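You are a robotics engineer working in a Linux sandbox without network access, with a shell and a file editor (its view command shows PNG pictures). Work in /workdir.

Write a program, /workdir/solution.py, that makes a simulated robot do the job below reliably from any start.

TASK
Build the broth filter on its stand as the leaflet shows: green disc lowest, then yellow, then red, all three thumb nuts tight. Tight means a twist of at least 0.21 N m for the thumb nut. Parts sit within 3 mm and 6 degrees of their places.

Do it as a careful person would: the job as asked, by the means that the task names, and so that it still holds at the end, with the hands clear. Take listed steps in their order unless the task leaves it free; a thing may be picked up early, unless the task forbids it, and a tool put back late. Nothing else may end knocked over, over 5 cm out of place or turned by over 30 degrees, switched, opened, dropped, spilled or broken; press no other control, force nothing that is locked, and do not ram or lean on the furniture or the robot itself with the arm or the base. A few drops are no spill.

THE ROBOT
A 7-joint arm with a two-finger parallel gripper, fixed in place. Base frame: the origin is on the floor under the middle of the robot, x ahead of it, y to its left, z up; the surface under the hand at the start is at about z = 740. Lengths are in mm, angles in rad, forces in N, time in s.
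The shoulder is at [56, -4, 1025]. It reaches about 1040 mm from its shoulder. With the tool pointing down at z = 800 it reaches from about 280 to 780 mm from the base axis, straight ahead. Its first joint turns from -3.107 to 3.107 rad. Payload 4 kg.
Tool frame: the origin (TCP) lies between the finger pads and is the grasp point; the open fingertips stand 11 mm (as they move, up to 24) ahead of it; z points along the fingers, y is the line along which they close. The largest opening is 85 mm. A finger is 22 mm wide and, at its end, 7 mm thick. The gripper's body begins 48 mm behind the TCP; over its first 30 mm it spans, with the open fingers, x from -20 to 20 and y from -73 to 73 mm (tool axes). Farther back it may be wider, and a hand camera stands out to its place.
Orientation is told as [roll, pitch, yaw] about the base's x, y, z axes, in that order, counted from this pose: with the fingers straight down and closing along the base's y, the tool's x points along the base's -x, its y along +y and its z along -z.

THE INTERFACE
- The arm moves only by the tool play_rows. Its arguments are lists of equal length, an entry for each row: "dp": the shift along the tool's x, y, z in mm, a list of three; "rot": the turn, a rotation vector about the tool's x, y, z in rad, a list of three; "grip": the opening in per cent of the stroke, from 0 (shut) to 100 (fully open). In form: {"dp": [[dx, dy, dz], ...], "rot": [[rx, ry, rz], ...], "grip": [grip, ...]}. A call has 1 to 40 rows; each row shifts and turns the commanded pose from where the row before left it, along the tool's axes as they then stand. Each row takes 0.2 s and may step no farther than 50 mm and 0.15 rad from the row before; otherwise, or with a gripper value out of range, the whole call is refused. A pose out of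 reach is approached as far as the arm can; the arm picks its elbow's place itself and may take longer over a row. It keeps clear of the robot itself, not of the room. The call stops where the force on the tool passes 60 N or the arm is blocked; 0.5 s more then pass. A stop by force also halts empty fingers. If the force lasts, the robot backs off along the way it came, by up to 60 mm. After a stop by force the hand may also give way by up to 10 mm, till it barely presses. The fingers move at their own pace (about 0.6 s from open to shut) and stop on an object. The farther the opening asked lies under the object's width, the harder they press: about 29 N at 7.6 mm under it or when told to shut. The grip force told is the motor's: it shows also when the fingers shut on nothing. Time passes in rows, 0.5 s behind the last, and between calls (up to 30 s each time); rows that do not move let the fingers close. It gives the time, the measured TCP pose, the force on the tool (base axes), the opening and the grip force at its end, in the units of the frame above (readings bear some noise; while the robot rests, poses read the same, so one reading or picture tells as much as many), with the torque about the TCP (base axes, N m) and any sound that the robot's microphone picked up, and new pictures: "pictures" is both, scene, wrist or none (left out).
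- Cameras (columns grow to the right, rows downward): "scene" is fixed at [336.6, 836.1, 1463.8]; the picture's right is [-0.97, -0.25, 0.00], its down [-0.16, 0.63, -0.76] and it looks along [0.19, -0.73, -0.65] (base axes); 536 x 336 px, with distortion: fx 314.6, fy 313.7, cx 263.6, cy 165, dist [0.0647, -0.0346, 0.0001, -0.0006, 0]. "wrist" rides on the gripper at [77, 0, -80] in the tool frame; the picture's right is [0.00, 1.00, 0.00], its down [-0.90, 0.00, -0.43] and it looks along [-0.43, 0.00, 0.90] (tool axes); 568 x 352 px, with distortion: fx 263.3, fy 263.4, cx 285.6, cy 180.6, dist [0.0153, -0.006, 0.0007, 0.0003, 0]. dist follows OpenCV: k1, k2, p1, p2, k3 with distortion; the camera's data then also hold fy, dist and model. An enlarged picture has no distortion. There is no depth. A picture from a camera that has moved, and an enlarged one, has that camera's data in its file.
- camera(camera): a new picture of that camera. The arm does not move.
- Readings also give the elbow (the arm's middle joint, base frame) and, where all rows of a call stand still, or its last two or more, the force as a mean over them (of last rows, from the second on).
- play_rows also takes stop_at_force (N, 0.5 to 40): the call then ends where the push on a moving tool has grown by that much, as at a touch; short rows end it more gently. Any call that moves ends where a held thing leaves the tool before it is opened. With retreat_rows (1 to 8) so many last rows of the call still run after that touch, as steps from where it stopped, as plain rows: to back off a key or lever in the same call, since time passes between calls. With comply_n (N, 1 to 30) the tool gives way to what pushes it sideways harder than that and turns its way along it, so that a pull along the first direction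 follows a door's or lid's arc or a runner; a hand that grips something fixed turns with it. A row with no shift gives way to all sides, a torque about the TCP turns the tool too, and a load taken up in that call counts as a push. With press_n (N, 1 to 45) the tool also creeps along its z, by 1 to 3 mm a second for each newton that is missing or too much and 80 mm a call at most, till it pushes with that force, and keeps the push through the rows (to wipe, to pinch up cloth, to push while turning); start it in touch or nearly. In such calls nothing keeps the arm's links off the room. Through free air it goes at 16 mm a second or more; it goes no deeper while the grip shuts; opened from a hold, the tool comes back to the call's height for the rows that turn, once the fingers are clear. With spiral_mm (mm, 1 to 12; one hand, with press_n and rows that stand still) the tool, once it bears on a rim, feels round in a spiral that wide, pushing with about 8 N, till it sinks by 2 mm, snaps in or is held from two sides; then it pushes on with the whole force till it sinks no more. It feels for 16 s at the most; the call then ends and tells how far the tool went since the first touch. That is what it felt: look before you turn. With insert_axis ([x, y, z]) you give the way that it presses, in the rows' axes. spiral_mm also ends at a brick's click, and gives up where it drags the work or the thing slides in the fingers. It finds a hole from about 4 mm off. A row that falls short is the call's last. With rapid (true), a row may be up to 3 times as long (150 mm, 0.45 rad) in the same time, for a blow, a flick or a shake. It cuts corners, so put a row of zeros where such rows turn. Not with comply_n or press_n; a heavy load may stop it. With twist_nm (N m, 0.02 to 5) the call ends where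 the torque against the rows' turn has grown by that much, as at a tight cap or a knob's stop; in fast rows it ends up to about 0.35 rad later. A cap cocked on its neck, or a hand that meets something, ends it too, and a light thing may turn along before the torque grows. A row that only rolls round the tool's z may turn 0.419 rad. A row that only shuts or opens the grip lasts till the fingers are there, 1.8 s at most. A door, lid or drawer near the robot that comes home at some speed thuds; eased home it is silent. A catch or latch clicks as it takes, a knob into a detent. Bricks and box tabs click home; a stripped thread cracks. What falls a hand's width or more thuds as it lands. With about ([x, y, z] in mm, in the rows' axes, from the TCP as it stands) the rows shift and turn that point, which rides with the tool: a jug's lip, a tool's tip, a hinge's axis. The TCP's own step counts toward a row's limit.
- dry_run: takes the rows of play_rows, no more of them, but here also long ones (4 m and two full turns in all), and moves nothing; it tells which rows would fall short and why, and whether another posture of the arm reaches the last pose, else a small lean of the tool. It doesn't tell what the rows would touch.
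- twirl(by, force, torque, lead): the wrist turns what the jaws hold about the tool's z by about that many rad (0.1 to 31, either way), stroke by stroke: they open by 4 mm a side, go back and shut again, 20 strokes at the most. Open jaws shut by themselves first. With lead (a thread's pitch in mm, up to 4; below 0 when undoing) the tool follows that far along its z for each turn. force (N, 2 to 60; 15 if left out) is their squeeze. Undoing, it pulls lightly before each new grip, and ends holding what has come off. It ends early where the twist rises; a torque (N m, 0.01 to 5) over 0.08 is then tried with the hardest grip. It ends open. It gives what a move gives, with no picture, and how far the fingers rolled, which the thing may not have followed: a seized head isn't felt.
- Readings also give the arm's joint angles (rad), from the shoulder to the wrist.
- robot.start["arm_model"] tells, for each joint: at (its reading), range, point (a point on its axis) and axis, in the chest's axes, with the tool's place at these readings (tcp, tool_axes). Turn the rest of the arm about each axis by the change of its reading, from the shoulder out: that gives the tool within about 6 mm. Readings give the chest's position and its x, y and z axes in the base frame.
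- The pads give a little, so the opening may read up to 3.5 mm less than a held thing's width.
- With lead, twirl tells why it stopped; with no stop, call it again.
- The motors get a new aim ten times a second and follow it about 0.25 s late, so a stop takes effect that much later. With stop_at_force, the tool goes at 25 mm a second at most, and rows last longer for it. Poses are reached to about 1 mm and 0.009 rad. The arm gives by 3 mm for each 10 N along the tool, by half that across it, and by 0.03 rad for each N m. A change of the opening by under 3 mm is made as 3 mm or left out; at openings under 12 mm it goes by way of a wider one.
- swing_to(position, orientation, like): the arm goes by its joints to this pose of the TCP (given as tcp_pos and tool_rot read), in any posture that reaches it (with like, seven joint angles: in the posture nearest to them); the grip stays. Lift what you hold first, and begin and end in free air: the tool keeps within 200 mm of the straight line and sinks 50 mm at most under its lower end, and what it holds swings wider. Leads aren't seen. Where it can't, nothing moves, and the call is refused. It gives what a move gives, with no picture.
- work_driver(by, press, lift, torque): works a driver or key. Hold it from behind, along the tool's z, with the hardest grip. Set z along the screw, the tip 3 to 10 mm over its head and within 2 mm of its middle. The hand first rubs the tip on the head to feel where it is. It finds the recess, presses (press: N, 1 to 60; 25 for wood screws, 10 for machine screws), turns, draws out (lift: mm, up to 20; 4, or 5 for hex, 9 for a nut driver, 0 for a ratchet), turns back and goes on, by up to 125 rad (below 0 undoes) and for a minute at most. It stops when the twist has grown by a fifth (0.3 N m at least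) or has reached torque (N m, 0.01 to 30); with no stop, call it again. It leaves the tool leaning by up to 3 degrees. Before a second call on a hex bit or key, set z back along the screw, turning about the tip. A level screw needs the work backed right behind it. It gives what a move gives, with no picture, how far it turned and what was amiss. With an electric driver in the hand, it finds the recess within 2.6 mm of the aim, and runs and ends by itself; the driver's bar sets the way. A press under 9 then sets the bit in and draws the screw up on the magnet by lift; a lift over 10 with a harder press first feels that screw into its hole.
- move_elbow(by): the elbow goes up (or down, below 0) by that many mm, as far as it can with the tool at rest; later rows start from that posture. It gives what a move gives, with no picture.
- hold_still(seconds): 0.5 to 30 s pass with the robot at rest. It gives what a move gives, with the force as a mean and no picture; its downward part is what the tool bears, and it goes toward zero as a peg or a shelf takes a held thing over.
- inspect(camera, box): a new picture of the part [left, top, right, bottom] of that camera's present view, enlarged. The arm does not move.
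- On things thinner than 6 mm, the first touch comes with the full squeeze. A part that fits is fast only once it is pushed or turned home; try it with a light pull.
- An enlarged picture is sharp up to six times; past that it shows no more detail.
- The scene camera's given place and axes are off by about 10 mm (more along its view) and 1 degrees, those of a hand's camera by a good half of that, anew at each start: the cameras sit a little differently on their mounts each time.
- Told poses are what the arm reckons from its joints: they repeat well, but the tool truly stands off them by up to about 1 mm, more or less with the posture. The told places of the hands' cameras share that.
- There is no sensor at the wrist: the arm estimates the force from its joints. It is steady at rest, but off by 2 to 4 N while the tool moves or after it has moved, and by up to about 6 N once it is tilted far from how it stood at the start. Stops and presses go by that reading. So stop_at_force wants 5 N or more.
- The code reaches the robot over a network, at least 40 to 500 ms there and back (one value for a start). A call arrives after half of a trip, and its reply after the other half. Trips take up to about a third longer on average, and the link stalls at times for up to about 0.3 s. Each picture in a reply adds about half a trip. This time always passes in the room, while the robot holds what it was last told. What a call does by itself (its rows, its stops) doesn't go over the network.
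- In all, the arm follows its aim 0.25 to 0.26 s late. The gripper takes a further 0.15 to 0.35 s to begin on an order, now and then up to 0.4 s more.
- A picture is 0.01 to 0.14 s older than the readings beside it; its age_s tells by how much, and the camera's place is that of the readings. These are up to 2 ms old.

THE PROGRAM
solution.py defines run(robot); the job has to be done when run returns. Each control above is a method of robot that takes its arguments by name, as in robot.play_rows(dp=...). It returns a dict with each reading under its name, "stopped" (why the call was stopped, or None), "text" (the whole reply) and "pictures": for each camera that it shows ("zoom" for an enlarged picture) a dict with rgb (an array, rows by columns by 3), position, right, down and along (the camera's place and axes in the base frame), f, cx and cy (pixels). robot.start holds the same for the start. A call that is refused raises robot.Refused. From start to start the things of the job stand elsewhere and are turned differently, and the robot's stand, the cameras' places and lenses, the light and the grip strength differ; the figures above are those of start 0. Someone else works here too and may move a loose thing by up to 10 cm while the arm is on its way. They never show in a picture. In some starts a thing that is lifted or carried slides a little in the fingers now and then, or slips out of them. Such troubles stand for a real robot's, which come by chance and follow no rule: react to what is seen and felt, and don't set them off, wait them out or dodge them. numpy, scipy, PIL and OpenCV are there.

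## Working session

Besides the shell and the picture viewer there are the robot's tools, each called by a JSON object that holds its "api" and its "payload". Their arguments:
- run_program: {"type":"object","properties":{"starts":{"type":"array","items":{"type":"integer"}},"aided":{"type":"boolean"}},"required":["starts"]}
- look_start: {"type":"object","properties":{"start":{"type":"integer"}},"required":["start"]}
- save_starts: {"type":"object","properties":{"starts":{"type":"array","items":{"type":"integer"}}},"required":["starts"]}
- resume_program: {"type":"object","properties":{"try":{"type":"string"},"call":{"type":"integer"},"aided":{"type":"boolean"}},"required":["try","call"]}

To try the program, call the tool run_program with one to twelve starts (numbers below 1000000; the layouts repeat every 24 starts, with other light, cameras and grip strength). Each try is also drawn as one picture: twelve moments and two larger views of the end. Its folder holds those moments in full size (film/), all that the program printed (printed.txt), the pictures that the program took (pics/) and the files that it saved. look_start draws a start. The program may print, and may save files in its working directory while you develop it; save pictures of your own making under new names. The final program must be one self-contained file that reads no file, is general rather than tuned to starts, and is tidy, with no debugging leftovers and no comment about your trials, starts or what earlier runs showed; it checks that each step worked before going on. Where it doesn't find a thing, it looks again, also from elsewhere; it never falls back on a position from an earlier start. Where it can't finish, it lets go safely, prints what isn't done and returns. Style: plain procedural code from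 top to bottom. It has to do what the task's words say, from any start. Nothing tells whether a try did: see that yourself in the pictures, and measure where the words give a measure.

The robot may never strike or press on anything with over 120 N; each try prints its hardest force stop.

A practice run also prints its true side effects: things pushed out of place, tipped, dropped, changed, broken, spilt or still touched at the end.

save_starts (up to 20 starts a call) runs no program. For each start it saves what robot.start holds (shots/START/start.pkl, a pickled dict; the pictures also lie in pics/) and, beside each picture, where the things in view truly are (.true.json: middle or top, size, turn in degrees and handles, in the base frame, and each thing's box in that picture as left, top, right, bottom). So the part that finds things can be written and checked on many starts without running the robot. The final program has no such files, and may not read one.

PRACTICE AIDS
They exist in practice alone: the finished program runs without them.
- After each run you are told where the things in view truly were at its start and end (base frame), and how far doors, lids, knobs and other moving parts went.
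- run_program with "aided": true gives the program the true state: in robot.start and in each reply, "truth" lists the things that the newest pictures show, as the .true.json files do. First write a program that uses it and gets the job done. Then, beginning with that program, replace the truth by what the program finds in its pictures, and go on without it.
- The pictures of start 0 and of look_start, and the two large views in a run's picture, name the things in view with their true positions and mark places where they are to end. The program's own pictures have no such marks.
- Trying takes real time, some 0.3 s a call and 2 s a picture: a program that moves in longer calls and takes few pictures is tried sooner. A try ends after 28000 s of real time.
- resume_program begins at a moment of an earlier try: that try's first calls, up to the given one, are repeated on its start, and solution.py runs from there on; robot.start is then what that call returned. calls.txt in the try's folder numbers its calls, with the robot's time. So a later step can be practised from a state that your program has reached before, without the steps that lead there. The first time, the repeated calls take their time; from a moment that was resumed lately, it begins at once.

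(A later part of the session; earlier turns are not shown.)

```bash
cd /workdir && cat src/z_run.py && cat dev/e12.py
```

```text
# ---------------------------------------------------------------- the job

def begin(robot):
    vars(now).clear()
    now.robot, now.things, now.last_seen, now.held, now.in_hand = robot, [], {}, None, None
    now.mount, now.doubt, now.slopes, now.opening = np.eye(4), 10.0, [], STROKE
    now.mirages, now.stand_checked, now.reseatings = [], False, 0
    now.spread, now.area = np.zeros((0, 2)), np.array([[1.0, 0, -2000]])
    note(robot.start)
    learn_arm(robot.start)
    now.lens = view_of(robot.start["pictures"]["wrist"])


def steps():
    """The parts in the order of the leaflet, each with its seat in the stand's frame."""
    order = [("sleeve", rod + Z * PLATE_TOP) for rod in RODS] + [("beaker", Z * RECESS_FLOOR)]
    level = PLATE_TOP + 85
    for kind in ("funnel", "green", "yellow", "red"):
        order += [(kind, Z * level), ("ring", Z * (level + 18.3))]
        level += 29
    order.append(("hopper", Z * level))
    order += [("washer", rod + Z * (level + 21.3)) for rod in RODS] + [("nut", rod + Z * NUT_SEAT) for rod in RODS]
    return [(kind, shift(place)) for kind, place in order]


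def steps_left():
    def is_done(kind, seat):
        return any(t.seat is not None and apart(t.seat, seat) < 5 and abs(t.seat[2, 3] - seat[2, 3]) < 20
                   for t in things_of(kind))

    return [(kind, seat) for kind, seat in steps() if not is_done(kind, seat)]


def lies_high(thing):
    """Whether a thing lies loose on what is built so far."""
    return thing.seat is None and thing is not now.held and thing.pose[2, 3] > TABLE + 70


def take(kind, seat):
    """Gets a part of a kind into the fingers, so that it can be seated."""
    for _ in range(6):
        if not any(thing.seat is None for thing in things_of(kind)) and not hunt((kind,), True):
            now.mirages = []
            raise Trouble(f"no {kind} was found")
        thing = min((t for t in things_of(kind) if t.seat is None),
                    key=lambda t: (not lies_high(t), apart(t.pose, shift(now.shoulder)) + 300 * len(t.tried)))
        if pick(thing, seat):
            return
        if now.held is not None:
            set_down()
    raise Trouble(f"the {kind} could not be taken in a way that serves")


def put(seat):
    """Seats the held thing and checks that it is there."""
    thing, seat = now.held, seat_held(seat)
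    if thing.kind == "nut":
        start_nut(seat)
        run_down(thing)
        return leave_nut()
    let_go()
    thing.seat, thing.pose = seat, now.stand.pose @ seat
    if not check_seated(thing, True):
        raise Trouble(f"the {thing.kind} is not seen on its seat")


def look_round(place):
    """Checks the loose things round a place, and looks for all that have gone where they were last seen."""
    near = [t for t in now.things if t.kind in GRIPS and t.seat is None and t is not now.held
            and apart(t.pose, place) < 150 and not lies_high(t)]
    for _ in visits(outlooks(place[:3, 3] * [1, 1, 0] + Z * TABLE, (400, 460, 340), 3, TABLE + 200) if near else ()):
        near = [thing for thing in near if not sight(thing, 6)]
        if not near:
            break
    for thing in near:
        forget(thing)
    for kind in GRIPS:
        if missing(kind):
            hunt((kind,), False)


def recover(kind, seat, mishaps):
    """Gets clear after a mishap at a step, and takes in how things are now."""
    place = now.pose
    back_off()
    if now.held is not None and (mishaps % 2 == 0 or now.held.kind != kind):
        set_down()
    if apart(place, now.stand.pose) < 200:
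        lost_there = missing(kind) and kind in now.last_seen and apart(shift(now.last_seen[kind]), now.stand.pose @ seat) < 30
        find_stand()
        now.stand_checked = True
        if lost_there and kind != "nut":
            now.things.append(loose(kind, now.stand.pose @ seat))
            now.things[-1].seat = seat
            check_seated(now.things[-1])
        elif kind in STACKED + ("hopper",) and not missing(kind) and not any(map(lies_high, now.things)):
            check_seated(stack()[0])
    look_round(place)


def build():
    """Does the steps of the leaflet that are left, with new attempts after mishaps, and tightens the nuts."""
    mishaps, failed = Counter(), False
    while True:
        left = steps_left()
        kind, seat = (left or steps()[-1:])[0]
        try:
            if failed:
                failed = False
                recover(kind, seat, mishaps[len(left)])
            elif not left:
                return tighten()
            else:
                if now.held is not None and now.held.kind != kind:
                    set_down()
                if now.held is None:
                    take(kind, seat)
                put(seat)
                now.stand_checked = False
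        except Trouble as trouble:
            print(f"{kind}: {trouble}; trying again.")
            failed = True
            mishaps[len(steps_left())] += 1
            if max(mishaps.values()) > 9:
                raise


def prepare():
    """Surveys the table, and after a mishap gets clear and does so again."""
    for attempts_left in (2, 1, 0):
        try:
            return survey()
        except Trouble as trouble:
            if not attempts_left:
                raise
            print(f"{trouble}; looking again.")
            back_off()


def withdraw():
    """Puts down what is held and takes the hand clear of everything."""
    try:
        back_off()
        if now.held is not None:
            set_down()
        travel(overview_pose(azimuth_of(now.pose[:3, 3])))
    except (Trouble, now.robot.Refused) as trouble:
        print(f"The hand could not be parked: {trouble}.")


def run(robot):
    begin(robot)
    try:
        prepare()
        build()
        print("The filter is built and all three nuts are tight.")
    except (Trouble, robot.Refused) as trouble:
        print(f"Stopped: {trouble}. Not done: {''.join(kind + ', ' for kind, _ in steps_left())}tightening the nuts.")
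    withdraw()
# full run with checkpoints and, with DROPS, deliberate drops.  RESUME: run name prefix; the checkpoint is matched by pose
RESUME=None
LAST=99
DROPS=1
import glob,os
_print=print
def print(*a):
    _print(f'#{now.robot.n}',*a);DETAIL.append('!! '+' '.join(map(str,a)))
_match=match
def match(view,kind,point,reach):
    p,s=_match(view,kind,point,reach);MATCH.append((now.robot.n,kind,point,p,s));return p,s
MATCH=[]
_confirm=confirm
def confirm(thing):
    ok=_confirm(thing);FITS.append((now.robot.n,'conf',thing.kind,thing.pose,ok));DETAIL.append(f'   conf {thing.kind} {middle_of(thing.kind,thing.pose).round().tolist()} tilt {np.degrees(tilt_of(thing.pose)):.0f} {ok}');return ok
_study=study
def study(thing):
    ok=_study(thing);m=middle_of(thing.kind,thing.pose);DETAIL.append(f'   study {thing.kind} {m.round(1).tolist()} tilt {np.degrees(tilt_of(thing.pose)):.0f} {ok} true {tr(NAME.get(thing.kind,thing.kind),m)}');return ok
class Enough(Exception): pass
_take=take
def take(kind,seat):
    i=19-len(steps_left())
    if i>LAST: raise Enough()
    checkpoint(i);return _take(kind,seat)
_tighten=tighten
def tighten():
    checkpoint(19);return _tighten()
_seat_held=seat_held
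DROPPED=set()
def seat_held(seat):
    i=19-len(steps_left())
    if DROPS and i not in DROPPED and i in PLAN:
        DROPPED.add(i);kind=now.held.kind
        c,s=best_seating(kind,seat,now.in_hand,obstacles())
        rows=paced(way_to(now.stand.pose@shift(Z*(entry_height(kind,s)+25))@s@inverse(now.in_hand)),42.0)
        anywhere=RNG.random()<0.3;ok=[k for k,p in enumerate(rows) if apart(p,now.stand.pose)>(95 if anywhere else 150) and (anywhere or p[2,3]<1010)] or [0]
        k=ok[int(RNG.random()*len(ok))]
        print(f'DROP {kind} at {rows[k][:3,3].round().tolist()}')
        rows=rows[:k+4];play(rows,[0.0]*min(k,len(rows))+[min(85,GRIPS[kind].width+12)]*(len(rows)-min(k,len(rows))))
        thing=now.held;now.held=None;thing.pose=now.pose@now.in_hand;forget(thing);raise Trouble('dropped')
    return _seat_held(seat)
def experiment(robot):
    global RNG,PLAN
    RNG=np.random.default_rng(int(abs(robot.start['tcp_pos'][0])*10));PLAN=set(RNG.choice(19,DROPS,replace=False).tolist())
    try:
        if RESUME:
            for path in sorted(glob.glob(f'/workdir/runs/{RESUME}*/ckpt.pkl')):
                for n,b in pickle.load(open(path,'rb')).items():
                    if np.linalg.norm(pickle.loads(b)[1]['pose'][:3,3]-robot.start['tcp_pos'])<0.3: found=(os.path.basename(os.path.dirname(path)),n)
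            restore(robot,*found);vars(now).setdefault('reseatings',0);vars(now).setdefault('table_tone',np.log([140.,140,140]))
        else: begin(robot);prepare()
        build();print('DONE')
    except Enough: print('ENOUGH')
    except Trouble as e: print('STOPPED',e)
    finally: pickle.dump(MATCH,open('match.pkl','wb'))
    withdraw()
```

```bash
cd /workdir && cat src/e_find.py
```

```text
# ---------------------------------------------------------------- finding things

# Colours as log ratios of red to green and of green to blue, with the table's grey at zero.
HUES = {"red": (0.75, 0.03), "green": (-0.44, 0.37), "yellow": (0.16, 0.68), "blue": (-0.57, -0.41),
        "wood": (0.24, 0.37), "grey": (0.0, 0.02)}


def layers_of(view):
    """A picture's lightness and its likeness to each colour, and where the fingers leave it free."""
    rows, columns = view.rgb.shape[:2]
    pixels = np.stack(np.meshgrid(np.arange(1.5, columns, 4), np.arange(1.5, rows, 4)), -1)
    rays = np.dstack([(pixels - view.centre) / view.focal, np.ones(pixels.shape[:2])])
    free = cv2.resize(in_sight(view, apply(eye_of(view), 400 * rays)).astype(np.float32), (columns, rows))
    tone = np.log(cv2.GaussianBlur(view.rgb.astype(np.float32), (0, 0), 0.6) + 6)
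    tone -= np.median(tone[free > 0.5][::7], axis=0)
    hue = cv2.GaussianBlur(tone[..., :2] - tone[..., 1:], (0, 0), 0.7)
    layers = {name: np.exp(-((hue - np.float32(at)) ** 2).sum(-1) / (2 * 0.17 ** 2)) for name, at in HUES.items()}
    layers["light"] = np.clip(tone.mean(-1), -2.2, 0.7)
    layers["plate"] = layers["grey"] * np.clip(2 - np.abs(layers["light"] + 0.68) / 0.2, 0, 1)
    return layers, free


def chart_of(views, middle, reach, step):
    """A square map round a place, onto which the views are laid at any height."""
    ticks = np.arange(-reach, reach + step, step)
    return Record(views=views, layers=[layers_of(view) for view in views], step=step, laid={},
                  places=np.stack(np.meshgrid(middle[0] + ticks, middle[1] + ticks), -1))


def laid(chart, layer, height):
    """The sum of the views' layers on the level plane at a height, and how many views see each place."""
    if (layer, height) not in chart.laid:
        (x, y), total = chart.places[0, 0], 0
        plane = np.array([[chart.step, 0, x], [0, chart.step, y], [0, 0, TABLE + height], [0, 0, 1]])
        for view, (layers, free) in zip(chart.views, chart.layers):
            lens = np.array([[view.focal[0], 0, view.centre[0]], [0, view.focal[1], view.centre[1]], [0, 0, 1]])
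            total = total + cv2.warpPerspective(
                np.dstack([layers[layer] * free, free]), lens @ inverse(eye_of(view))[:3] @ plane,
                chart.places.shape[:2], flags=cv2.INTER_LINEAR | cv2.WARP_INVERSE_MAP)
        chart.laid[layer, height] = total
    return chart.laid[layer, height]


def offsets_of(chart, reach):
    """The offsets from a stencil's middle, as complex numbers."""
    ticks = np.arange(-np.ceil(reach / chart.step) - 1, np.ceil(reach / chart.step) + 2) * chart.step
    return ticks[None, :] + 1j * ticks[:, None]


def mean_under(chart, layer, height, stencil):
    """For each place, a layer's mean under a stencil; not a number where too little of it is seen."""
    sums = laid(chart, layer, height)
    stencil = (stencil / stencil.sum()).astype(np.float32)
    total = cv2.filter2D(sums, -1, stencil, borderType=cv2.BORDER_CONSTANT)
    covered = cv2.filter2D(np.minimum(sums[..., 1], 1), -1, stencil, borderType=cv2.BORDER_CONSTANT)
    return np.where(covered > 0.7, total[..., 0] / np.maximum(total[..., 1], 0.1), np.nan)


def band(chart, layer, height, inner, outer):
    """A layer's mean between two radii round each place."""
    at = offsets_of(chart, outer)
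    stencil = np.clip(np.minimum(np.abs(at) - inner + (inner == 0) * 9, outer - np.abs(at)) / chart.step + 0.5, 0, 1)
    return mean_under(chart, layer, height, stencil)


def edge_field(chart, height):
    """The edges on a level plane as complex numbers: the angle is twice that of the way across them."""
    sums = laid(chart, "light", height)
    light = sums[..., 0] / np.maximum(sums[..., 1], 0.1)
    slope = (cv2.Sobel(light, -1, 1, 0) + 1j * cv2.Sobel(light, -1, 0, 1)) / 8
    return slope ** 2 / (np.abs(slope) ** 2 + 0.03 ** 2)


def rim(chart, height, radius):
    """How much of a circle round each place shows as an edge."""
    edge, at = edge_field(chart, height), offsets_of(chart, radius + 4)
    stencil = np.exp(-0.5 * ((np.abs(at) - radius) / chart.step) ** 2)
    stencil = stencil * np.exp(2j * np.angle(at)) / stencil.sum()
    return cv2.filter2D(edge.real, -1, stencil.real) + cv2.filter2D(edge.imag, -1, stencil.imag)


def bar(chart, height):
    """How much each place looks like the middle of a lying sleeve, whose sides end where it does, and its heading."""
    edge = edge_field(chart, height) * cv2.erode(np.minimum(laid(chart, "light", height)[..., 1], 1), np.ones((3, 3)))
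    headings, scores = np.radians(np.arange(0, 180, 6)), []
    for heading in headings:
        at = offsets_of(chart, 24) * np.exp(-1j * heading)
        lengthwise = -(edge * np.exp(-2j * heading)).real.astype(np.float32)

        def means(length, width, places):
            stencil = ((np.abs(at.real) < length / 2) & (np.abs(at.imag) < width / 2)).astype(np.float32)
            mean = cv2.filter2D(lengthwise, -1, stencil / stencil.sum())
            steps = np.round(np.array(places) * np.exp(1j * heading) / chart.step)
            return np.array([np.roll(mean, (-int(step.imag), -int(step.real)), (0, 1)) for step in steps])

        flanks = means(26, 6, [along + 1j * side for along in (-27, 0, 27) for side in (-8, 8)])
        beyond, ends = means(20, 22, [-58, 58]), means(7, 12, [-43, 43])
        scores.append((flanks.min(0) + flanks.mean(0)) / 2 - np.maximum(beyond.max(0), 0) - 0.4 * ends.mean(0))
    return np.max(scores, axis=0), headings[np.argmax(scores, axis=0)]


def three_ears(chart, ear):
    """From a map of single ears: the weakest of three round each place, and the heading of one."""
    ear = cv2.dilate(np.nan_to_num(ear, nan=0).astype(np.float32), np.ones((3, 3), np.uint8))
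    best, headings = np.full_like(ear, -1), np.zeros_like(ear)
    for heading in np.radians(np.arange(0, 120, 2)):
        steps = np.round(apply(turn(Z * heading), RODS) / chart.step).astype(int)
        score = np.min([np.roll(ear, (-y, -x), (0, 1)) for x, y, _ in steps], axis=0)
        headings[score > best], best = heading, np.maximum(score, best)
    return best, headings


def oblong(chart, layer, height, length, width):
    """How well a rectangle of a layer stands out round each place, and the heading of its length."""
    at, scores = offsets_of(chart, np.hypot(length, width) / 2 + 30), []
    headings = np.radians(np.arange(0, 180, 6))
    for heading in headings:
        local = at * np.exp(-1j * heading)
        outside = np.maximum(np.abs(local.real) - length / 2, np.abs(local.imag) - width / 2)
        inner = np.minimum(mean_under(chart, layer, height, outside < 0),
                           mean_under(chart, layer, height, (outside < 0) & (outside > -16)))
        scores.append(inner - mean_under(chart, layer, height, (outside > 0) & (outside < 20)))
    scores = np.nan_to_num(scores, nan=-1)
    return scores.max(0), headings[scores.argmax(0)]


def likeness(chart, kind, floor):
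    """For each place, how much it looks like a part standing at height floor (1 is clearly), and its heading."""
    def mean(layer, height, inner, outer):
        return band(chart, layer, floor + height, inner, outer)

    heading = np.zeros(chart.places.shape[:2])
    if kind in ("green", "yellow", "red"):
        signs = [(mean(kind, 24, 31, 37) - mean(kind, 13, 0, 20)) / 0.35, mean("grey", 13, 0, 16) / 0.4]
    elif kind == "ring":
        wall = mean("light", 12, 33, 41)
        signs = [(mean("light", 2, 0, 20) - wall) / 0.45, (mean("light", 9, 52, 60) - wall) / 0.45,
                 mean("grey", 12, 33, 41) / 0.5]
    elif kind == "hopper":
        ear, heading = three_ears(chart, mean("blue", 22, 6, 11))
        signs = [mean("blue", 50, 33, 43) / 0.5, ear / 0.35]
    elif kind == "funnel":
        top = mean("light", 11, 6.5, 10.5)
        ear, heading = three_ears(chart, top - np.maximum(mean("light", 10, 0, 3.5), mean("light", 4, 16, 21)))
        signs = [ear / 0.2, (mean("light", 18, 8, 35) - mean("light", 5, 44, 60)) / 0.2]
    elif kind == "beaker":
        inside = mean("light", 82, 20, 27)
        signs = [rim(chart, floor + 82, 29.5) / 0.45, (mean("light", 82, 29, 33) - inside) / 0.12,
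                 mean("grey", 82, 0, 36) / 0.6, (inside + 1.4) / 0.4]
    elif kind == "sleeve":
        top = mean("light", 85, 6, 8.5)
        signs = [(top - mean("light", 85, 0, 3)) / 0.6, (top + 0.9) / 0.4]
    elif kind == "stand":
        signs, heading = oblong(chart, "plate", floor + PLATE_TOP, 160, 180)
        signs = [signs / 0.4]
    else:
        signs, heading = oblong(chart, "wood", floor + BLOCK_TOP, *BLOCK)
        signs = [signs / 0.4]
    signs = np.nan_to_num(signs, nan=0)
    return np.minimum(signs.min(0), 1.3) * (0.8 + 0.1 * np.clip(signs[0], 0, 4)), heading


def peaks_of(chart, score, heading, spacing, least, floor):
    """The highest places of a map, best first, as (score, pose)."""
    size, score = 2 * int(spacing / chart.step) + 1, score.astype(np.float32)
    peaks = np.nonzero((score >= cv2.dilate(score, np.ones((size, size), np.uint8))) & (score > least))
    found = [(score[at], shift([*chart.places[at], TABLE + floor]) @ turn(Z * heading[at])) for at in zip(*peaks)]
    return sorted(found, key=lambda one: -one[0])


def candidates(chart, kind, floor=0.0, least=0.5):
    """The likeliest places of a kind of part, best first, as (likeness, pose)."""
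    score, heading = likeness(chart, kind, floor)
    chart.laid = {}
    return peaks_of(chart, score, heading, 18 if kind == "sleeve" else 50, least, floor)


def best_views(views, kind, pose, count):
    """Those views that show most of a part, nearest first."""
    cloud = apply(pose, SHAPES[kind].cloud)
    worth = [in_sight(view, cloud).mean() ** 3 * view.focal[0] / np.linalg.norm(eye_of(view)[:3, 3] - pose[:3, 3])
             for view in views]
    return [views[i] for i in np.argsort(worth)[::-1][:count] if worth[i] > 0.3 * max(worth)]


def fit_standing(views, kind, pose, reach):
    """The pose of a part that stands upright within reach of a pose, and how well its edges fit."""
    spin = 0.1 if kind in ("funnel", "hopper", "stand", "block") else 0
    if kind != "stand" or reach < 8:
        pose = best_shift(views[0], kind, pose, reach)
    for blur in (2.5, 1.0) if spin else ():
        trials = np.array([pose @ shift([x * blur, y * blur, 0]) @ turn(Z * a * blur / 70)
                           for x in range(-4, 5) for y in range(-4, 5) for a in range(-4, 5)])
        pose = trials[sum(edge_scores(view, kind, pose, trials, 0.7 * blur) for view in views).argmax()]
    return fit(views, kind, pose, [3, 3, 0, 0, 0, spin])


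def is_taken(pose, radius, others):
    """Whether a round part at a pose would lie within one of some other things."""
    for other in others:
        local = apply(inverse(other.pose), pose[:3, 3])
        if other.kind == "block":
            inside = np.all(np.abs(local[:2]) < np.array(BLOCK) / 2 + radius * 0.3) and local[2] < BLOCK_TOP / 2
        else:
            part = SHAPES[other.kind]
            inside = (np.linalg.norm(part.cloud[:, :2] - local[:2], axis=1).min() < 0.75 * radius
                      or any(np.linalg.norm((local - b.at)[:2]) < b.outline[:, 0].max() for b in part.bodies))
        if inside:
            return True
    return False


def spot(chart, kind, known, count, floor=0.0):
    """Up to count upright things of a kind that a chart shows besides the known ones, on the table or the block."""
    block, found = [thing for thing in known if thing.kind == "block"], []
    for score, pose in candidates(chart, kind, floor):
        if (not 250 < np.linalg.norm(pose[:2, 3]) < 980 or is_taken(pose, 9 if kind == "sleeve" else 30, known)
                or (floor and not is_taken(shift(-Z * floor) @ pose, 0, block))):
            continue
        for guess in [pose @ turn(Z * half) @ shift(-X * 15) for half in (0, np.pi)] if kind == "stand" else [pose]:
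            views = best_views(chart.views, kind, guess, 3)
            guess, quality = fit_standing(views, kind, guess, 2 * chart.step + 2)
            if kind == "stand":
                trials = np.array([shift([x, y, 0]) @ guess for x in range(-6, 7, 2) for y in range(-6, 7, 2)])
                quality = np.mean([edge_scores(view, "rods", guess, trials, 1).max() for view in views]) + quality / 4
            found.append(loose(kind, guess, worth=score * quality))
        if len(found) >= count + 4:
            break
    return best_of([thing for thing in found if thing.worth > 0.33], 14)[:count]


def best_of(things, spacing):
    """Some finds, best first, without those that a better one stands in the way of."""
    chosen = []
    for thing in sorted(things, key=lambda thing: -thing.worth):
        if not is_taken(thing.pose, spacing, chosen):
            chosen.append(thing)
    return chosen


# ---------------------------------------------------------------- finding things that lie anyhow

TILTS = {"sleeve": (0, 90), "beaker": (0, 90, 180), "hopper": (0, 25, 100, 180), "funnel": (0, 25, 155, 180),
         "nut": (0, 30, 60, 90, 120, 150, 180)}


def size_of(kind):
    return np.hypot(SHAPES[kind].radius, SHAPES[kind].height / 2)


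def flipped(kind, pose):
    """The pose of a part that lies in the same place the other way up."""
    return pose @ shift(Z * SHAPES[kind].height) @ turn(X * np.pi)


def levelled(kind, pose):
    """A pose turned about the part's middle till its axis is upright or level, whichever is nearer."""
    middle, excess = middle_of(kind, pose), tilt_of(pose) - np.round(tilt_of(pose) / (np.pi / 2)) * np.pi / 2
    return shift(middle) @ turn(unit(np.cross(pose[:3, 2], Z)) * excess) @ shift(-middle) @ pose


def point_under(view, pixel, height):
    eye = eye_of(view)
    ray = eye[:3, :3] @ np.r_[(pixel - view.centre) / view.focal, 1]
    return eye[:3, 3] + ray * (height - eye[2, 3]) / min(ray[2], -0.05)


def floors_at(point, within=24):
    """The heights of the level tops that a thing may rest on, with its middle within so many mm of a point."""
    if point[2] > TABLE + 70:
        return [point[2]]
    floors = [TABLE]
    for thing in things_of("block") + things_of("stand"):
        local = apply(inverse(thing.pose), point)[:2]
        if thing.kind == "block":
            top, outside = BLOCK_TOP, (np.abs(local) - np.array(BLOCK) / 2).max()
        else:
            top, outside = PLATE_TOP, (np.abs(local - PLATE_CORNERS.mean(0)[:2]) - [80, 90]).max()
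        floors = floors * int(outside > -within) + [TABLE + top] * int(outside < within / 2)
    return floors


def rests_on(floor, kind, pose):
    """Whether a part at a pose has its middle over the level top at a height, and not within a higher one."""
    return floor > TABLE + 70 or floor in floors_at(middle_of(kind, pose) * [1, 1, 0], 7)


def unexplained(view):
    """Where a photo shows neither a finger nor a known thing."""
    free = layers_of(view)[1]
    for thing in now.things:
        for body in SHAPES[thing.kind].bodies:
            rims = np.vstack([body.at + circle(radius + 2, height, 16) for radius, height in body.outline])
            pixels = np.clip(project(view, apply(thing.pose, rims)), -4000, 4000).astype(np.int32)
            cv2.fillConvexPoly(free, cv2.convexHull(pixels), 0)
    return free


def strayed_by(point):
    """How far a point lies outside the area that the things span; endless where the arm cannot take a thing."""
    if not 240 < np.linalg.norm(point[:2]) < 1000:
        return np.inf
    return max(0.0, (now.area[:, :2] @ point[:2] + now.area[:, 2]).max())


def lying_sleeves(view):
    """Rough poses of sleeves that a photo may show lying, likeliest first."""
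    chart = chart_of([view], point_under(view, view.centre, TABLE), 420, 2.0)
    chart.layers = [(chart.layers[0][0], unexplained(view))]
    found = peaks_of(chart, *bar(chart, 12), 30, 0.5, 12)
    return [pose @ turn(Y * np.pi / 2) @ shift(-Z * SHAPES["sleeve"].height / 2) for _, pose in found
            if strayed_by(pose[:3, 3]) < 250]


def strangers(view, kind):
    """Places where a photo shows something of a part's size that no known thing accounts for, with a score."""
    du, dv = slopes_of(view, 1)
    strength = (du ** 2 + dv ** 2).sum(-1)
    weight = cv2.erode(unexplained(view), np.ones((3, 3))) / (strength + max(0.04, 40 * np.median(strength)))
    middle = point_under(view, view.centre, TABLE)
    sigma = 0.5 * size_of(kind) * view.focal[0] / np.linalg.norm(middle - eye_of(view)[:3, 3])
    uu, uv, vv = (cv2.GaussianBlur((a * b).sum(-1) * weight, (0, 0), sigma) for a, b in ((du, du), (du, dv), (dv, dv)))
    corner = (uu + vv) / 2 - np.hypot((uu - vv) / 2, uv)
    peaks = (corner >= cv2.dilate(corner, np.ones((2 * int(1.5 * sigma) + 1,) * 2))) & (corner > 0.02)
    alone = corner - 0.9 * cv2.GaussianBlur(corner, (0, 0), 4 * sigma)
    found = []
    for at in zip(*np.nonzero(peaks)):
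        point = point_under(view, np.array(at[::-1], float), TABLE + 0.4 * size_of(kind))
        if strayed_by(point) < 250:
            found.append((alone[at] * (1 - strayed_by(point) / 500), point))
    return sorted(found, key=lambda one: -one[0])


def colour_at(view, points):
    """The name of the colour that a picture shows at some points, or None, and how much lighter than the table it is."""
    points = points[in_sight(view, points)]
    if len(points) < 12:
        return None, 0.0
    tone = np.median(sample(np.log(view.rgb.astype(np.float32) + 6), project(view, points)), axis=0) - now.table_tone
    return min(HUES, key=lambda name: np.linalg.norm(tone[:2] - tone[1:] - HUES[name])), tone.mean()


def has_its_colour(view, kind, pose):
    """Whether a picture shows a part's colour where it would lie."""
    radius, low, high = {"washer": (8, 2, 6), "nut": (10, 7, 14), "ring": (39, 4, 14), "hopper": (35, 10, 40),
                         "funnel": (33, 5, 20), "beaker": (25, 20, 70), "sleeve": (6, 10, 75)}.get(kind, (34, 6, 20))
    colour, light = colour_at(view, apply(pose, np.vstack([circle(radius, height, 24) for height in (low, high)])))
    if kind in ("green", "yellow", "red", "hopper"):
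        return colour == {"hopper": "blue"}.get(kind, kind)
    low, high = {"washer": (-0.25, 9), "funnel": (-0.25, 9), "nut": (-9, 0.15), "ring": (-9, -0.3)}.get(kind, (-9, 9))
    return colour in ("grey", "wood") and low < light < high


def match(view, kind, point, reach):
    """The attitude and place at which a part fits a picture best round a point, and how certain that is."""
    size, guesses = size_of(kind), []
    ticks = np.linspace(-reach, reach, 11)
    shifts = np.array([shift([x, y, 0]) for x in ticks for y in ticks])
    for floor in floors_at(point):
        place = point_under(view, project(view, point), floor + 0.4 * size) if point[2] > floor else point
        for tilt in np.radians(TILTS.get(kind, (0, 30, 60, 90))):
            count = max(1, round((16 if size > 30 else 12) * np.sin(tilt)))
            for heading in np.arange(count) * 2 * np.pi / count:
                for spin in np.radians(range(0, 120, 60 if count > 1 else 12) if kind in EARED else [0]):
                    pose = turn(Z * heading) @ turn(Y * tilt) @ turn(Z * spin)
                    pose = rested(kind, shift(place - middle_of(kind, pose)) @ pose, floor)
                    scores = edge_scores(view, kind, pose, shifts @ pose, max(0.13 * reach, 0.09 * size))
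                    guesses.append((scores.max(), count == 1, shifts[scores.argmax()] @ pose, floor))
    guesses.sort(key=lambda guess: -guess[0])
    best = (-1, None)
    for _, level, pose, floor in guesses[:5] + [guess for guess in guesses[5:] if guess[1]][:3]:
        spreads = [0.17 * size] * 2 + [0] + [0 if level else 0.16] * 2 + [0.16 * (kind in EARED or not level)]
        pose, score = home_in([view], kind, pose, np.eye(4), spreads, floor)
        score = (score + certainty(view, kind, pose)) / 2 + 0.06 * level + 0.06 * (pose[2, 2] > 0)
        score -= 0.25 * (not rests_on(floor, kind, pose))
        best = max(best, (score, pose), key=lambda one: one[0])
    pose = flipped(kind, best[1]) if kind in SYMMETRIC and best[1][2, 2] < 0 else best[1]
    return pose, certainty(view, kind, pose)
```

```bash
cd /workdir && cat src/f_look.py
```

```text
# ---------------------------------------------------------------- looking round

FAN_STEP = np.radians(20)
BIG = ("red", "green", "yellow", "hopper", "funnel", "block", "stand", "ring", "beaker")


def azimuth_of(point):
    return np.arctan2(point[1] - now.shoulder[1], point[0] - now.shoulder[0])


def widen_area(things):
    """Adds things to the area that is known to be free of walls."""
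    now.spread = np.vstack([now.spread] + [apply(t.pose, SHAPES[t.kind].cloud)[::3, :2] for t in things])
    base = circle(220, 0, 12)[:, :2] + now.shoulder[:2]
    now.area = ConvexHull(np.vstack([now.spread, base])).equations


def overview_pose(azimuth):
    out = apply(turn(Z * azimuth), X * 430)
    return shift(now.shoulder * [1, 1, 0] + out + Z * (TABLE + 400)) @ hand_axes(azimuth, 0.54)


def outlooks(target, distances, count, lowest=0.0):
    """Safe tool poses from which the camera sees a point, from ways as different as may be."""
    points, options = obstacles(), []
    for distance in distances:
        for swivel in np.radians([0, 45, -45, 85, -85, 120, -120]):
            for pitch in (0.44, 0.7, 0.15):
                axes = hand_axes(azimuth_of(target) + swivel, pitch)
                pose = shift(target - apply(axes @ CAMERA, [0, -0.1 * distance, distance])) @ axes
                q = posture(pose)
                if (q is not None and pose[2, 3] > lowest and overhang(pose, now.gap) < 30
                        and clearance(pose, now.gap, points, q, load_points()) > 35):
                    options.append(pose)
    chosen = options[:1]
    while chosen and len(chosen) < min(count, len(options)):
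        chosen.append(max(options, key=lambda p: min(np.linalg.norm(turn_between(p, c)) for c in chosen)))
    return sorted(chosen, key=lambda p: posture(p)[6])


def landmarks(view):
    """Rough places of the things in a photo that are the easiest to see."""
    middle, found = point_under(view, view.centre, TABLE), []
    fine, coarse = chart_of([view], middle, 600, 3.0), chart_of([view], middle, 600, 6.0)
    for kind in ("red", "green", "yellow", "hopper", "funnel", "ring", "block"):
        chart, least = coarse if kind == "block" else fine, 1.18 if kind in ("ring", "block") else 0.5
        for score, pose in candidates(chart, kind, 0, least)[:6]:
            pose = home_in([view], kind, pose, np.eye(4), [3, 3, 0, 0, 0, 0.03])[0]
            if 250 < np.linalg.norm(pose[:2, 3]) < 980 and certainty(view, kind, pose) > 0.33:
                found.append(loose(kind, pose, worth=score))
    return found


def sweep():
    """Photos from above, over as wide a fan as the things that they show, and wider while some are missing."""
    views, seen, visited, wanted = [], [], [], [round(azimuth_of(now.pose[:3, 3]) / FAN_STEP)]
    while wanted:
        visited.append(min(wanted, key=lambda k: abs(k * FAN_STEP - azimuth_of(now.pose[:3, 3]))))
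        for _ in visits([overview_pose(visited[-1] * FAN_STEP)]):
            views.append(photo())
            seen += landmarks(views[-1])
        marks = []
        for kind in sorted({mark.kind for mark in seen}):
            marks += [mark for mark in best_of(seen, 45) if mark.kind == kind][:NEEDED.get(kind, 1)]
        steps = [azimuth_of(mark.pose[:3, 3]) / FAN_STEP for mark in marks] or [1]
        right = min(steps) - 0.4 - all(mark.kind != "block" for mark in marks)
        wanted = [k for k in range(-5, 6) if right < k < max(steps) + 0.4 + (len(marks) < 8) and k not in visited]
    return views, marks


def align_camera(views, marks):
    """Corrects the camera's place on the hand so that all views agree on where some things are."""
    sightings, tops = [], [Z * (SHAPES[mark.kind].height - 9) for mark in marks]
    for (i, mark), view in product(enumerate(marks), views):
        if in_sight(view, apply(mark.pose, SHAPES[mark.kind].cloud)).mean() > 0.9:
            pose, quality = fit_standing([view], mark.kind, mark.pose, 14 if mark.kind == "rods" else 28)
            if quality > 0.35:
                sightings.append((i, view, project(view, apply(pose, tops[i]))))

    def errors(unknowns):
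        now.mount = shift(unknowns[:3]) @ turn(unknowns[3:6] / 500)
        places = [apply(m.pose, top) + [*moved, 0] for m, top, moved in zip(marks, tops, unknowns[6:].reshape(-1, 2))]
        return np.concatenate([(project(view, places[i]) - pixel) * now.lens.focal / view.focal
                               for i, view, pixel in sightings] + [unknowns[:6] / [12, 12, 24, 12, 12, 12], unknowns / 99])

    errors(least_squares(errors, np.zeros(6 + 2 * len(marks)), loss="soft_l1", f_scale=0.4).x)
    now.doubt = 1.5


def take_stock(views, kinds, middle, reach, floor=0.0):
    """Adds the things of some kinds that are still missing and that the views show round a place."""
    for kind in kinds:
        if missing(kind):
            chart = chart_of(views, middle, reach, 5.0 if kind in ("stand", "block") else 2.0)
            now.things += spot(chart, kind, now.things, missing(kind), floor)


def set_stand(pose):
    """Notes where the stand is, with all that sits on it."""
    now.stand.pose = pose
    for thing in now.things:
        if thing.seat is not None:
            thing.pose = pose @ thing.seat


def stand_views():
    return [look_at("stand", now.stand.pose, 8) for _ in visits(outlooks(apply(now.stand.pose, Z * 215), (270, 240, 320), 4))]


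def study_stand(views):
    """Measures the stand in views from several sides, and with it the camera's place once more."""
    if not views:
        raise Trouble("the stand cannot be looked at")
    pose, _ = fit_standing(views, "stand", now.stand.pose, 20)
    for _ in range(3):
        pose, quality = fit(views, "stand", pose, [2, 2, 0, 0.001, 0.001, 0.02], None, [1, 1, 1] + [0.003] * 3)
    if quality < 0.25:
        raise Trouble("the stand could not be measured")
    set_stand(pose)


def look_at(kind, pose, margin):
    return close_up(apply(pose, SHAPES[kind].cloud), margin)


def missing(kind):
    return NEEDED.get(kind, 1) - len(things_of(kind))


def proposals(view, kind):
    """Where a photo may show a missing part, likeliest first."""
    small = size_of(kind) < 30
    places = [point for score, point in strangers(view, kind) if score > (0.08 if small else 0.015)][:14 if small else 6]
    if kind in BIG:
        chart = chart_of([view], point_under(view, view.centre, TABLE), 400, 2.0)
        places = [middle_of(kind, thing.pose) for thing in spot(chart, kind, now.things, 2)] + places
    return places


def sleeves_in(view):
    """The sleeves that a photo may show besides the known ones, standing or lying."""
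    chart = chart_of([view], point_under(view, view.centre, TABLE), 400, 2.0)
    standing = [thing for floor in (BLOCK_TOP, 0.0) for thing in spot(chart, "sleeve", now.things, 2, floor)]
    finds = best_of(standing, 14) + [loose("sleeve", pose) for pose in lying_sleeves(view)[:3]]
    return [thing for thing in finds if not is_known("sleeve", thing.pose, now.things + now.mirages)]


def parts_in(view, kinds, places):
    """The missing parts of some kinds that a photo shows, lying anyhow, each checked in an enlarged picture."""
    now.table_tone, finds = np.median(np.log(view.rgb[::4, ::4].reshape(-1, 3) + 6.0), axis=0), []
    for point in list(places) + proposals(view, kinds[0]):
        wanted = [kind for kind in kinds if missing(kind) > sum(thing.kind == kind for thing in finds)]
        if wanted and not any(np.linalg.norm(middle_of(t.kind, t.pose) - point) < 1.5 * size_of(t.kind) for t in finds):
            reach = 6 + 0.6 * size_of(wanted[0])
            zoom = close_up(point[None], reach + size_of(wanted[0]) + 6)
            matches = [(kind, *match(zoom, kind, point, reach)) for kind in wanted]
            matches = [m for m in matches if m[2] > 0.43 and has_its_colour(view, m[0], m[1])
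                       and not is_known(m[0], m[1], now.things + now.mirages + finds)]
            if matches:
                finds.append(loose(*max(matches, key=lambda m: m[2])[:2]))
    return finds


def confirm(thing):
    """Looks at a find from a second side. Tells whether it shows there as well."""
    if thing.kind == "sleeve" and tilt_of(thing.pose) > 1:
        return any(is_known("sleeve", pose, [thing], 22) and abs(pose[:3, 2] @ thing.pose[:3, 2]) > 0.95
                   for pose in lying_sleeves(photo()))
    kind, view = thing.kind, look_at(thing.kind, thing.pose, 14)
    tilting = 0 if abs(thing.pose[2, 2]) > 0.9999 else 0.06
    pose = best_shift(view, kind, thing.pose, 8)
    pose = home_in([view], kind, pose, np.eye(4), [1, 1, 0, tilting, tilting, 0.02 + tilting])[0]
    thing.pose = between(thing.pose, pose, [0.5])[0]
    return certainty(view, kind, pose) > (0.33 if kind == "sleeve" else 0.43)


def search(kinds, places):
    """Adds the missing things of some kinds that are seen from here and then again from another side."""
    finds = sleeves_in(photo()) if kinds == ("sleeve",) else parts_in(photo(), kinds, places)
    if not finds:
        return
    middle = np.mean([thing.pose[:3, 3] for thing in finds], axis=0)
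    others = sorted(outlooks(middle, (400, 460, 340), 4, TABLE + 200), key=lambda other: 20 * np.linalg.norm(
        turn_between(now.pose, other)) - min(apart(other @ CAMERA, now.pose @ CAMERA), 220))
    for _ in visits(others[:2]):
        for thing in finds:
            if missing(thing.kind) and not is_known(thing.kind, thing.pose, now.things) and confirm(thing):
                now.things.append(thing)
                widen_area([thing])
        if all(not missing(t.kind) or is_known(t.kind, t.pose, now.things) for t in finds):
            return


def study(thing):
    """Measures a thing that lies anyhow in close views from several sides. Tells whether it is there."""
    kind, middle = thing.kind, middle_of(thing.kind, thing.pose)
    views = [close_up(middle[None], size_of(kind) + 20) for _ in visits(outlooks(middle, (230, 280, 340), 3))]
    if not views:
        return True
    guesses = [thing.pose] + [match(view, kind, middle, 12)[0] for view in views]
    for spreads in ([4, 4, 4, 0.1, 0.1, 0.1], [1.5, 1.5, 1.5, 0.05, 0.05, 0.05]):
        fits = sorted((home_in(views, kind, guess, np.eye(4), spreads) for guess in guesses), key=lambda one: -one[1])
        guesses = [pose for pose, _ in fits[:2]] + [flipped(kind, fits[0][0])] * (kind not in SYMMETRIC)
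    pose, score = fit(views, kind, guesses[0], [1, 1, 1, 0.03, 0.03, 0.03])[0], fits[0][1]
    level = [home_in(views, kind, levelled(kind, guess), np.eye(4), [3, 3, 0, 0, 0, 0.08], floor)
             for guess in guesses + [thing.pose] for floor in floors_at(middle_of(kind, pose), 7)]
    pose, score = max([(pose, score - 0.04)] + level, key=lambda one: one[1])
    thing.pose = flipped(kind, pose) if kind in SYMMETRIC and pose[2, 2] < -0.01 else pose
    return score > 0.3


def is_known(kind, pose, things, within=14):
    middle = middle_of(kind, pose)
    return any(np.linalg.norm(middle - middle_of(t.kind, t.pose)) < within for t in things if t.kind in NEEDED)


def hunt(kinds, far):
    """Looks for missing parts round where one was last seen, and if far is set over all the table."""
    kind = kinds[0]
    near = now.last_seen.get(kind, (things_of("block") + [now.stand])[0].pose[:3, 3])
    grid = np.stack(np.meshgrid(np.arange(-700, 900, 200.0), np.arange(-800, 900, 200.0), [TABLE]), -1).reshape(-1, 3)
    grid = grid[cKDTree(now.spread).query(grid[:, :2])[0] < 120]
    targets = [near] + sorted(grid, key=lambda point: np.linalg.norm(point - near)) * far
    tops = [middle_of(t.kind, t.pose)[2] + SHAPES[t.kind].height / 2 for t in now.things
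            if t.seat is not None and apart(t.pose, now.stand.pose) < 20]
    places = [now.stand.pose[:3, 3] * [1, 1, 0] + Z * (max(tops) - 3)] if tops and kind in BIG else []
    before = len(now.things)
    for number, target in enumerate(targets):
        on_stand = places if number == 0 and apart(shift(near), now.stand.pose) < 130 else []
        for _ in visits(outlooks(target, (400, 460, 340), 1 if number else 3, TABLE + 200)):
            search(kinds, on_stand)
            if not any(missing(kind) for kind in kinds):
                break
        if len(now.things) > before:
            return True
    return False


def find_stand():
    """Measures the stand anew, and looks for it round its place if it has been moved."""
    try:
        return study_stand(stand_views())
    except Trouble:
        views = [photo() for _ in visits(outlooks(now.stand.pose[:3, 3], (520, 480), 3, TABLE + 340))]
    for view in views:
        view.covers = []
    for found in spot(chart_of(views, now.stand.pose[:3, 3], 300, 5.0), "stand", [], 1):
        set_stand(found.pose)
    study_stand(stand_views())


def survey():
    """Finds the things on the table and calibrates the hand's camera on them."""
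    move(shift(Z * max(0, TABLE + 400 - now.pose[2, 3])) @ now.pose)
    now.things, now.mount, now.doubt = [], np.eye(4), 10.0
    swing(overview_pose(round(azimuth_of(now.pose[:3, 3]) / FAN_STEP) * FAN_STEP))
    views, marks = sweep()
    if len(marks) < 4:
        raise Trouble("the parts were not found")
    widen_area(marks)
    middle = np.mean([mark.pose[:3, 3] for mark in marks], axis=0)
    views += [photo() for _ in visits(outlooks(middle, (480, 440), 3, TABLE + 320))]
    align_camera(views, [mark for mark in marks if mark.kind in SYMMETRIC])
    take_stock(views, BIG, middle, 660)
    widen_area(now.things)
    if not things_of("stand"):
        raise Trouble("the stand was not found")
    now.stand = things_of("stand")[0]
    near = stand_views()
    align_camera(views + near, [t for t in now.things if t.kind in SYMMETRIC] + [loose("rods", now.stand.pose)])
    study_stand(near)
    for block in things_of("block"):
        near = [photo() for _ in visits(outlooks(block.pose[:3, 3], (400, 460), 3, TABLE + 200))]
        take_stock(near or views, ["sleeve"], block.pose[:3, 3], 130, BLOCK_TOP)
    for kinds in [(kind,) for kind in BIG + ("sleeve",) if kind in GRIPS] + [("washer", "nut")]:
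        while any(missing(kind) for kind in kinds) and hunt(kinds, True):
            pass
```

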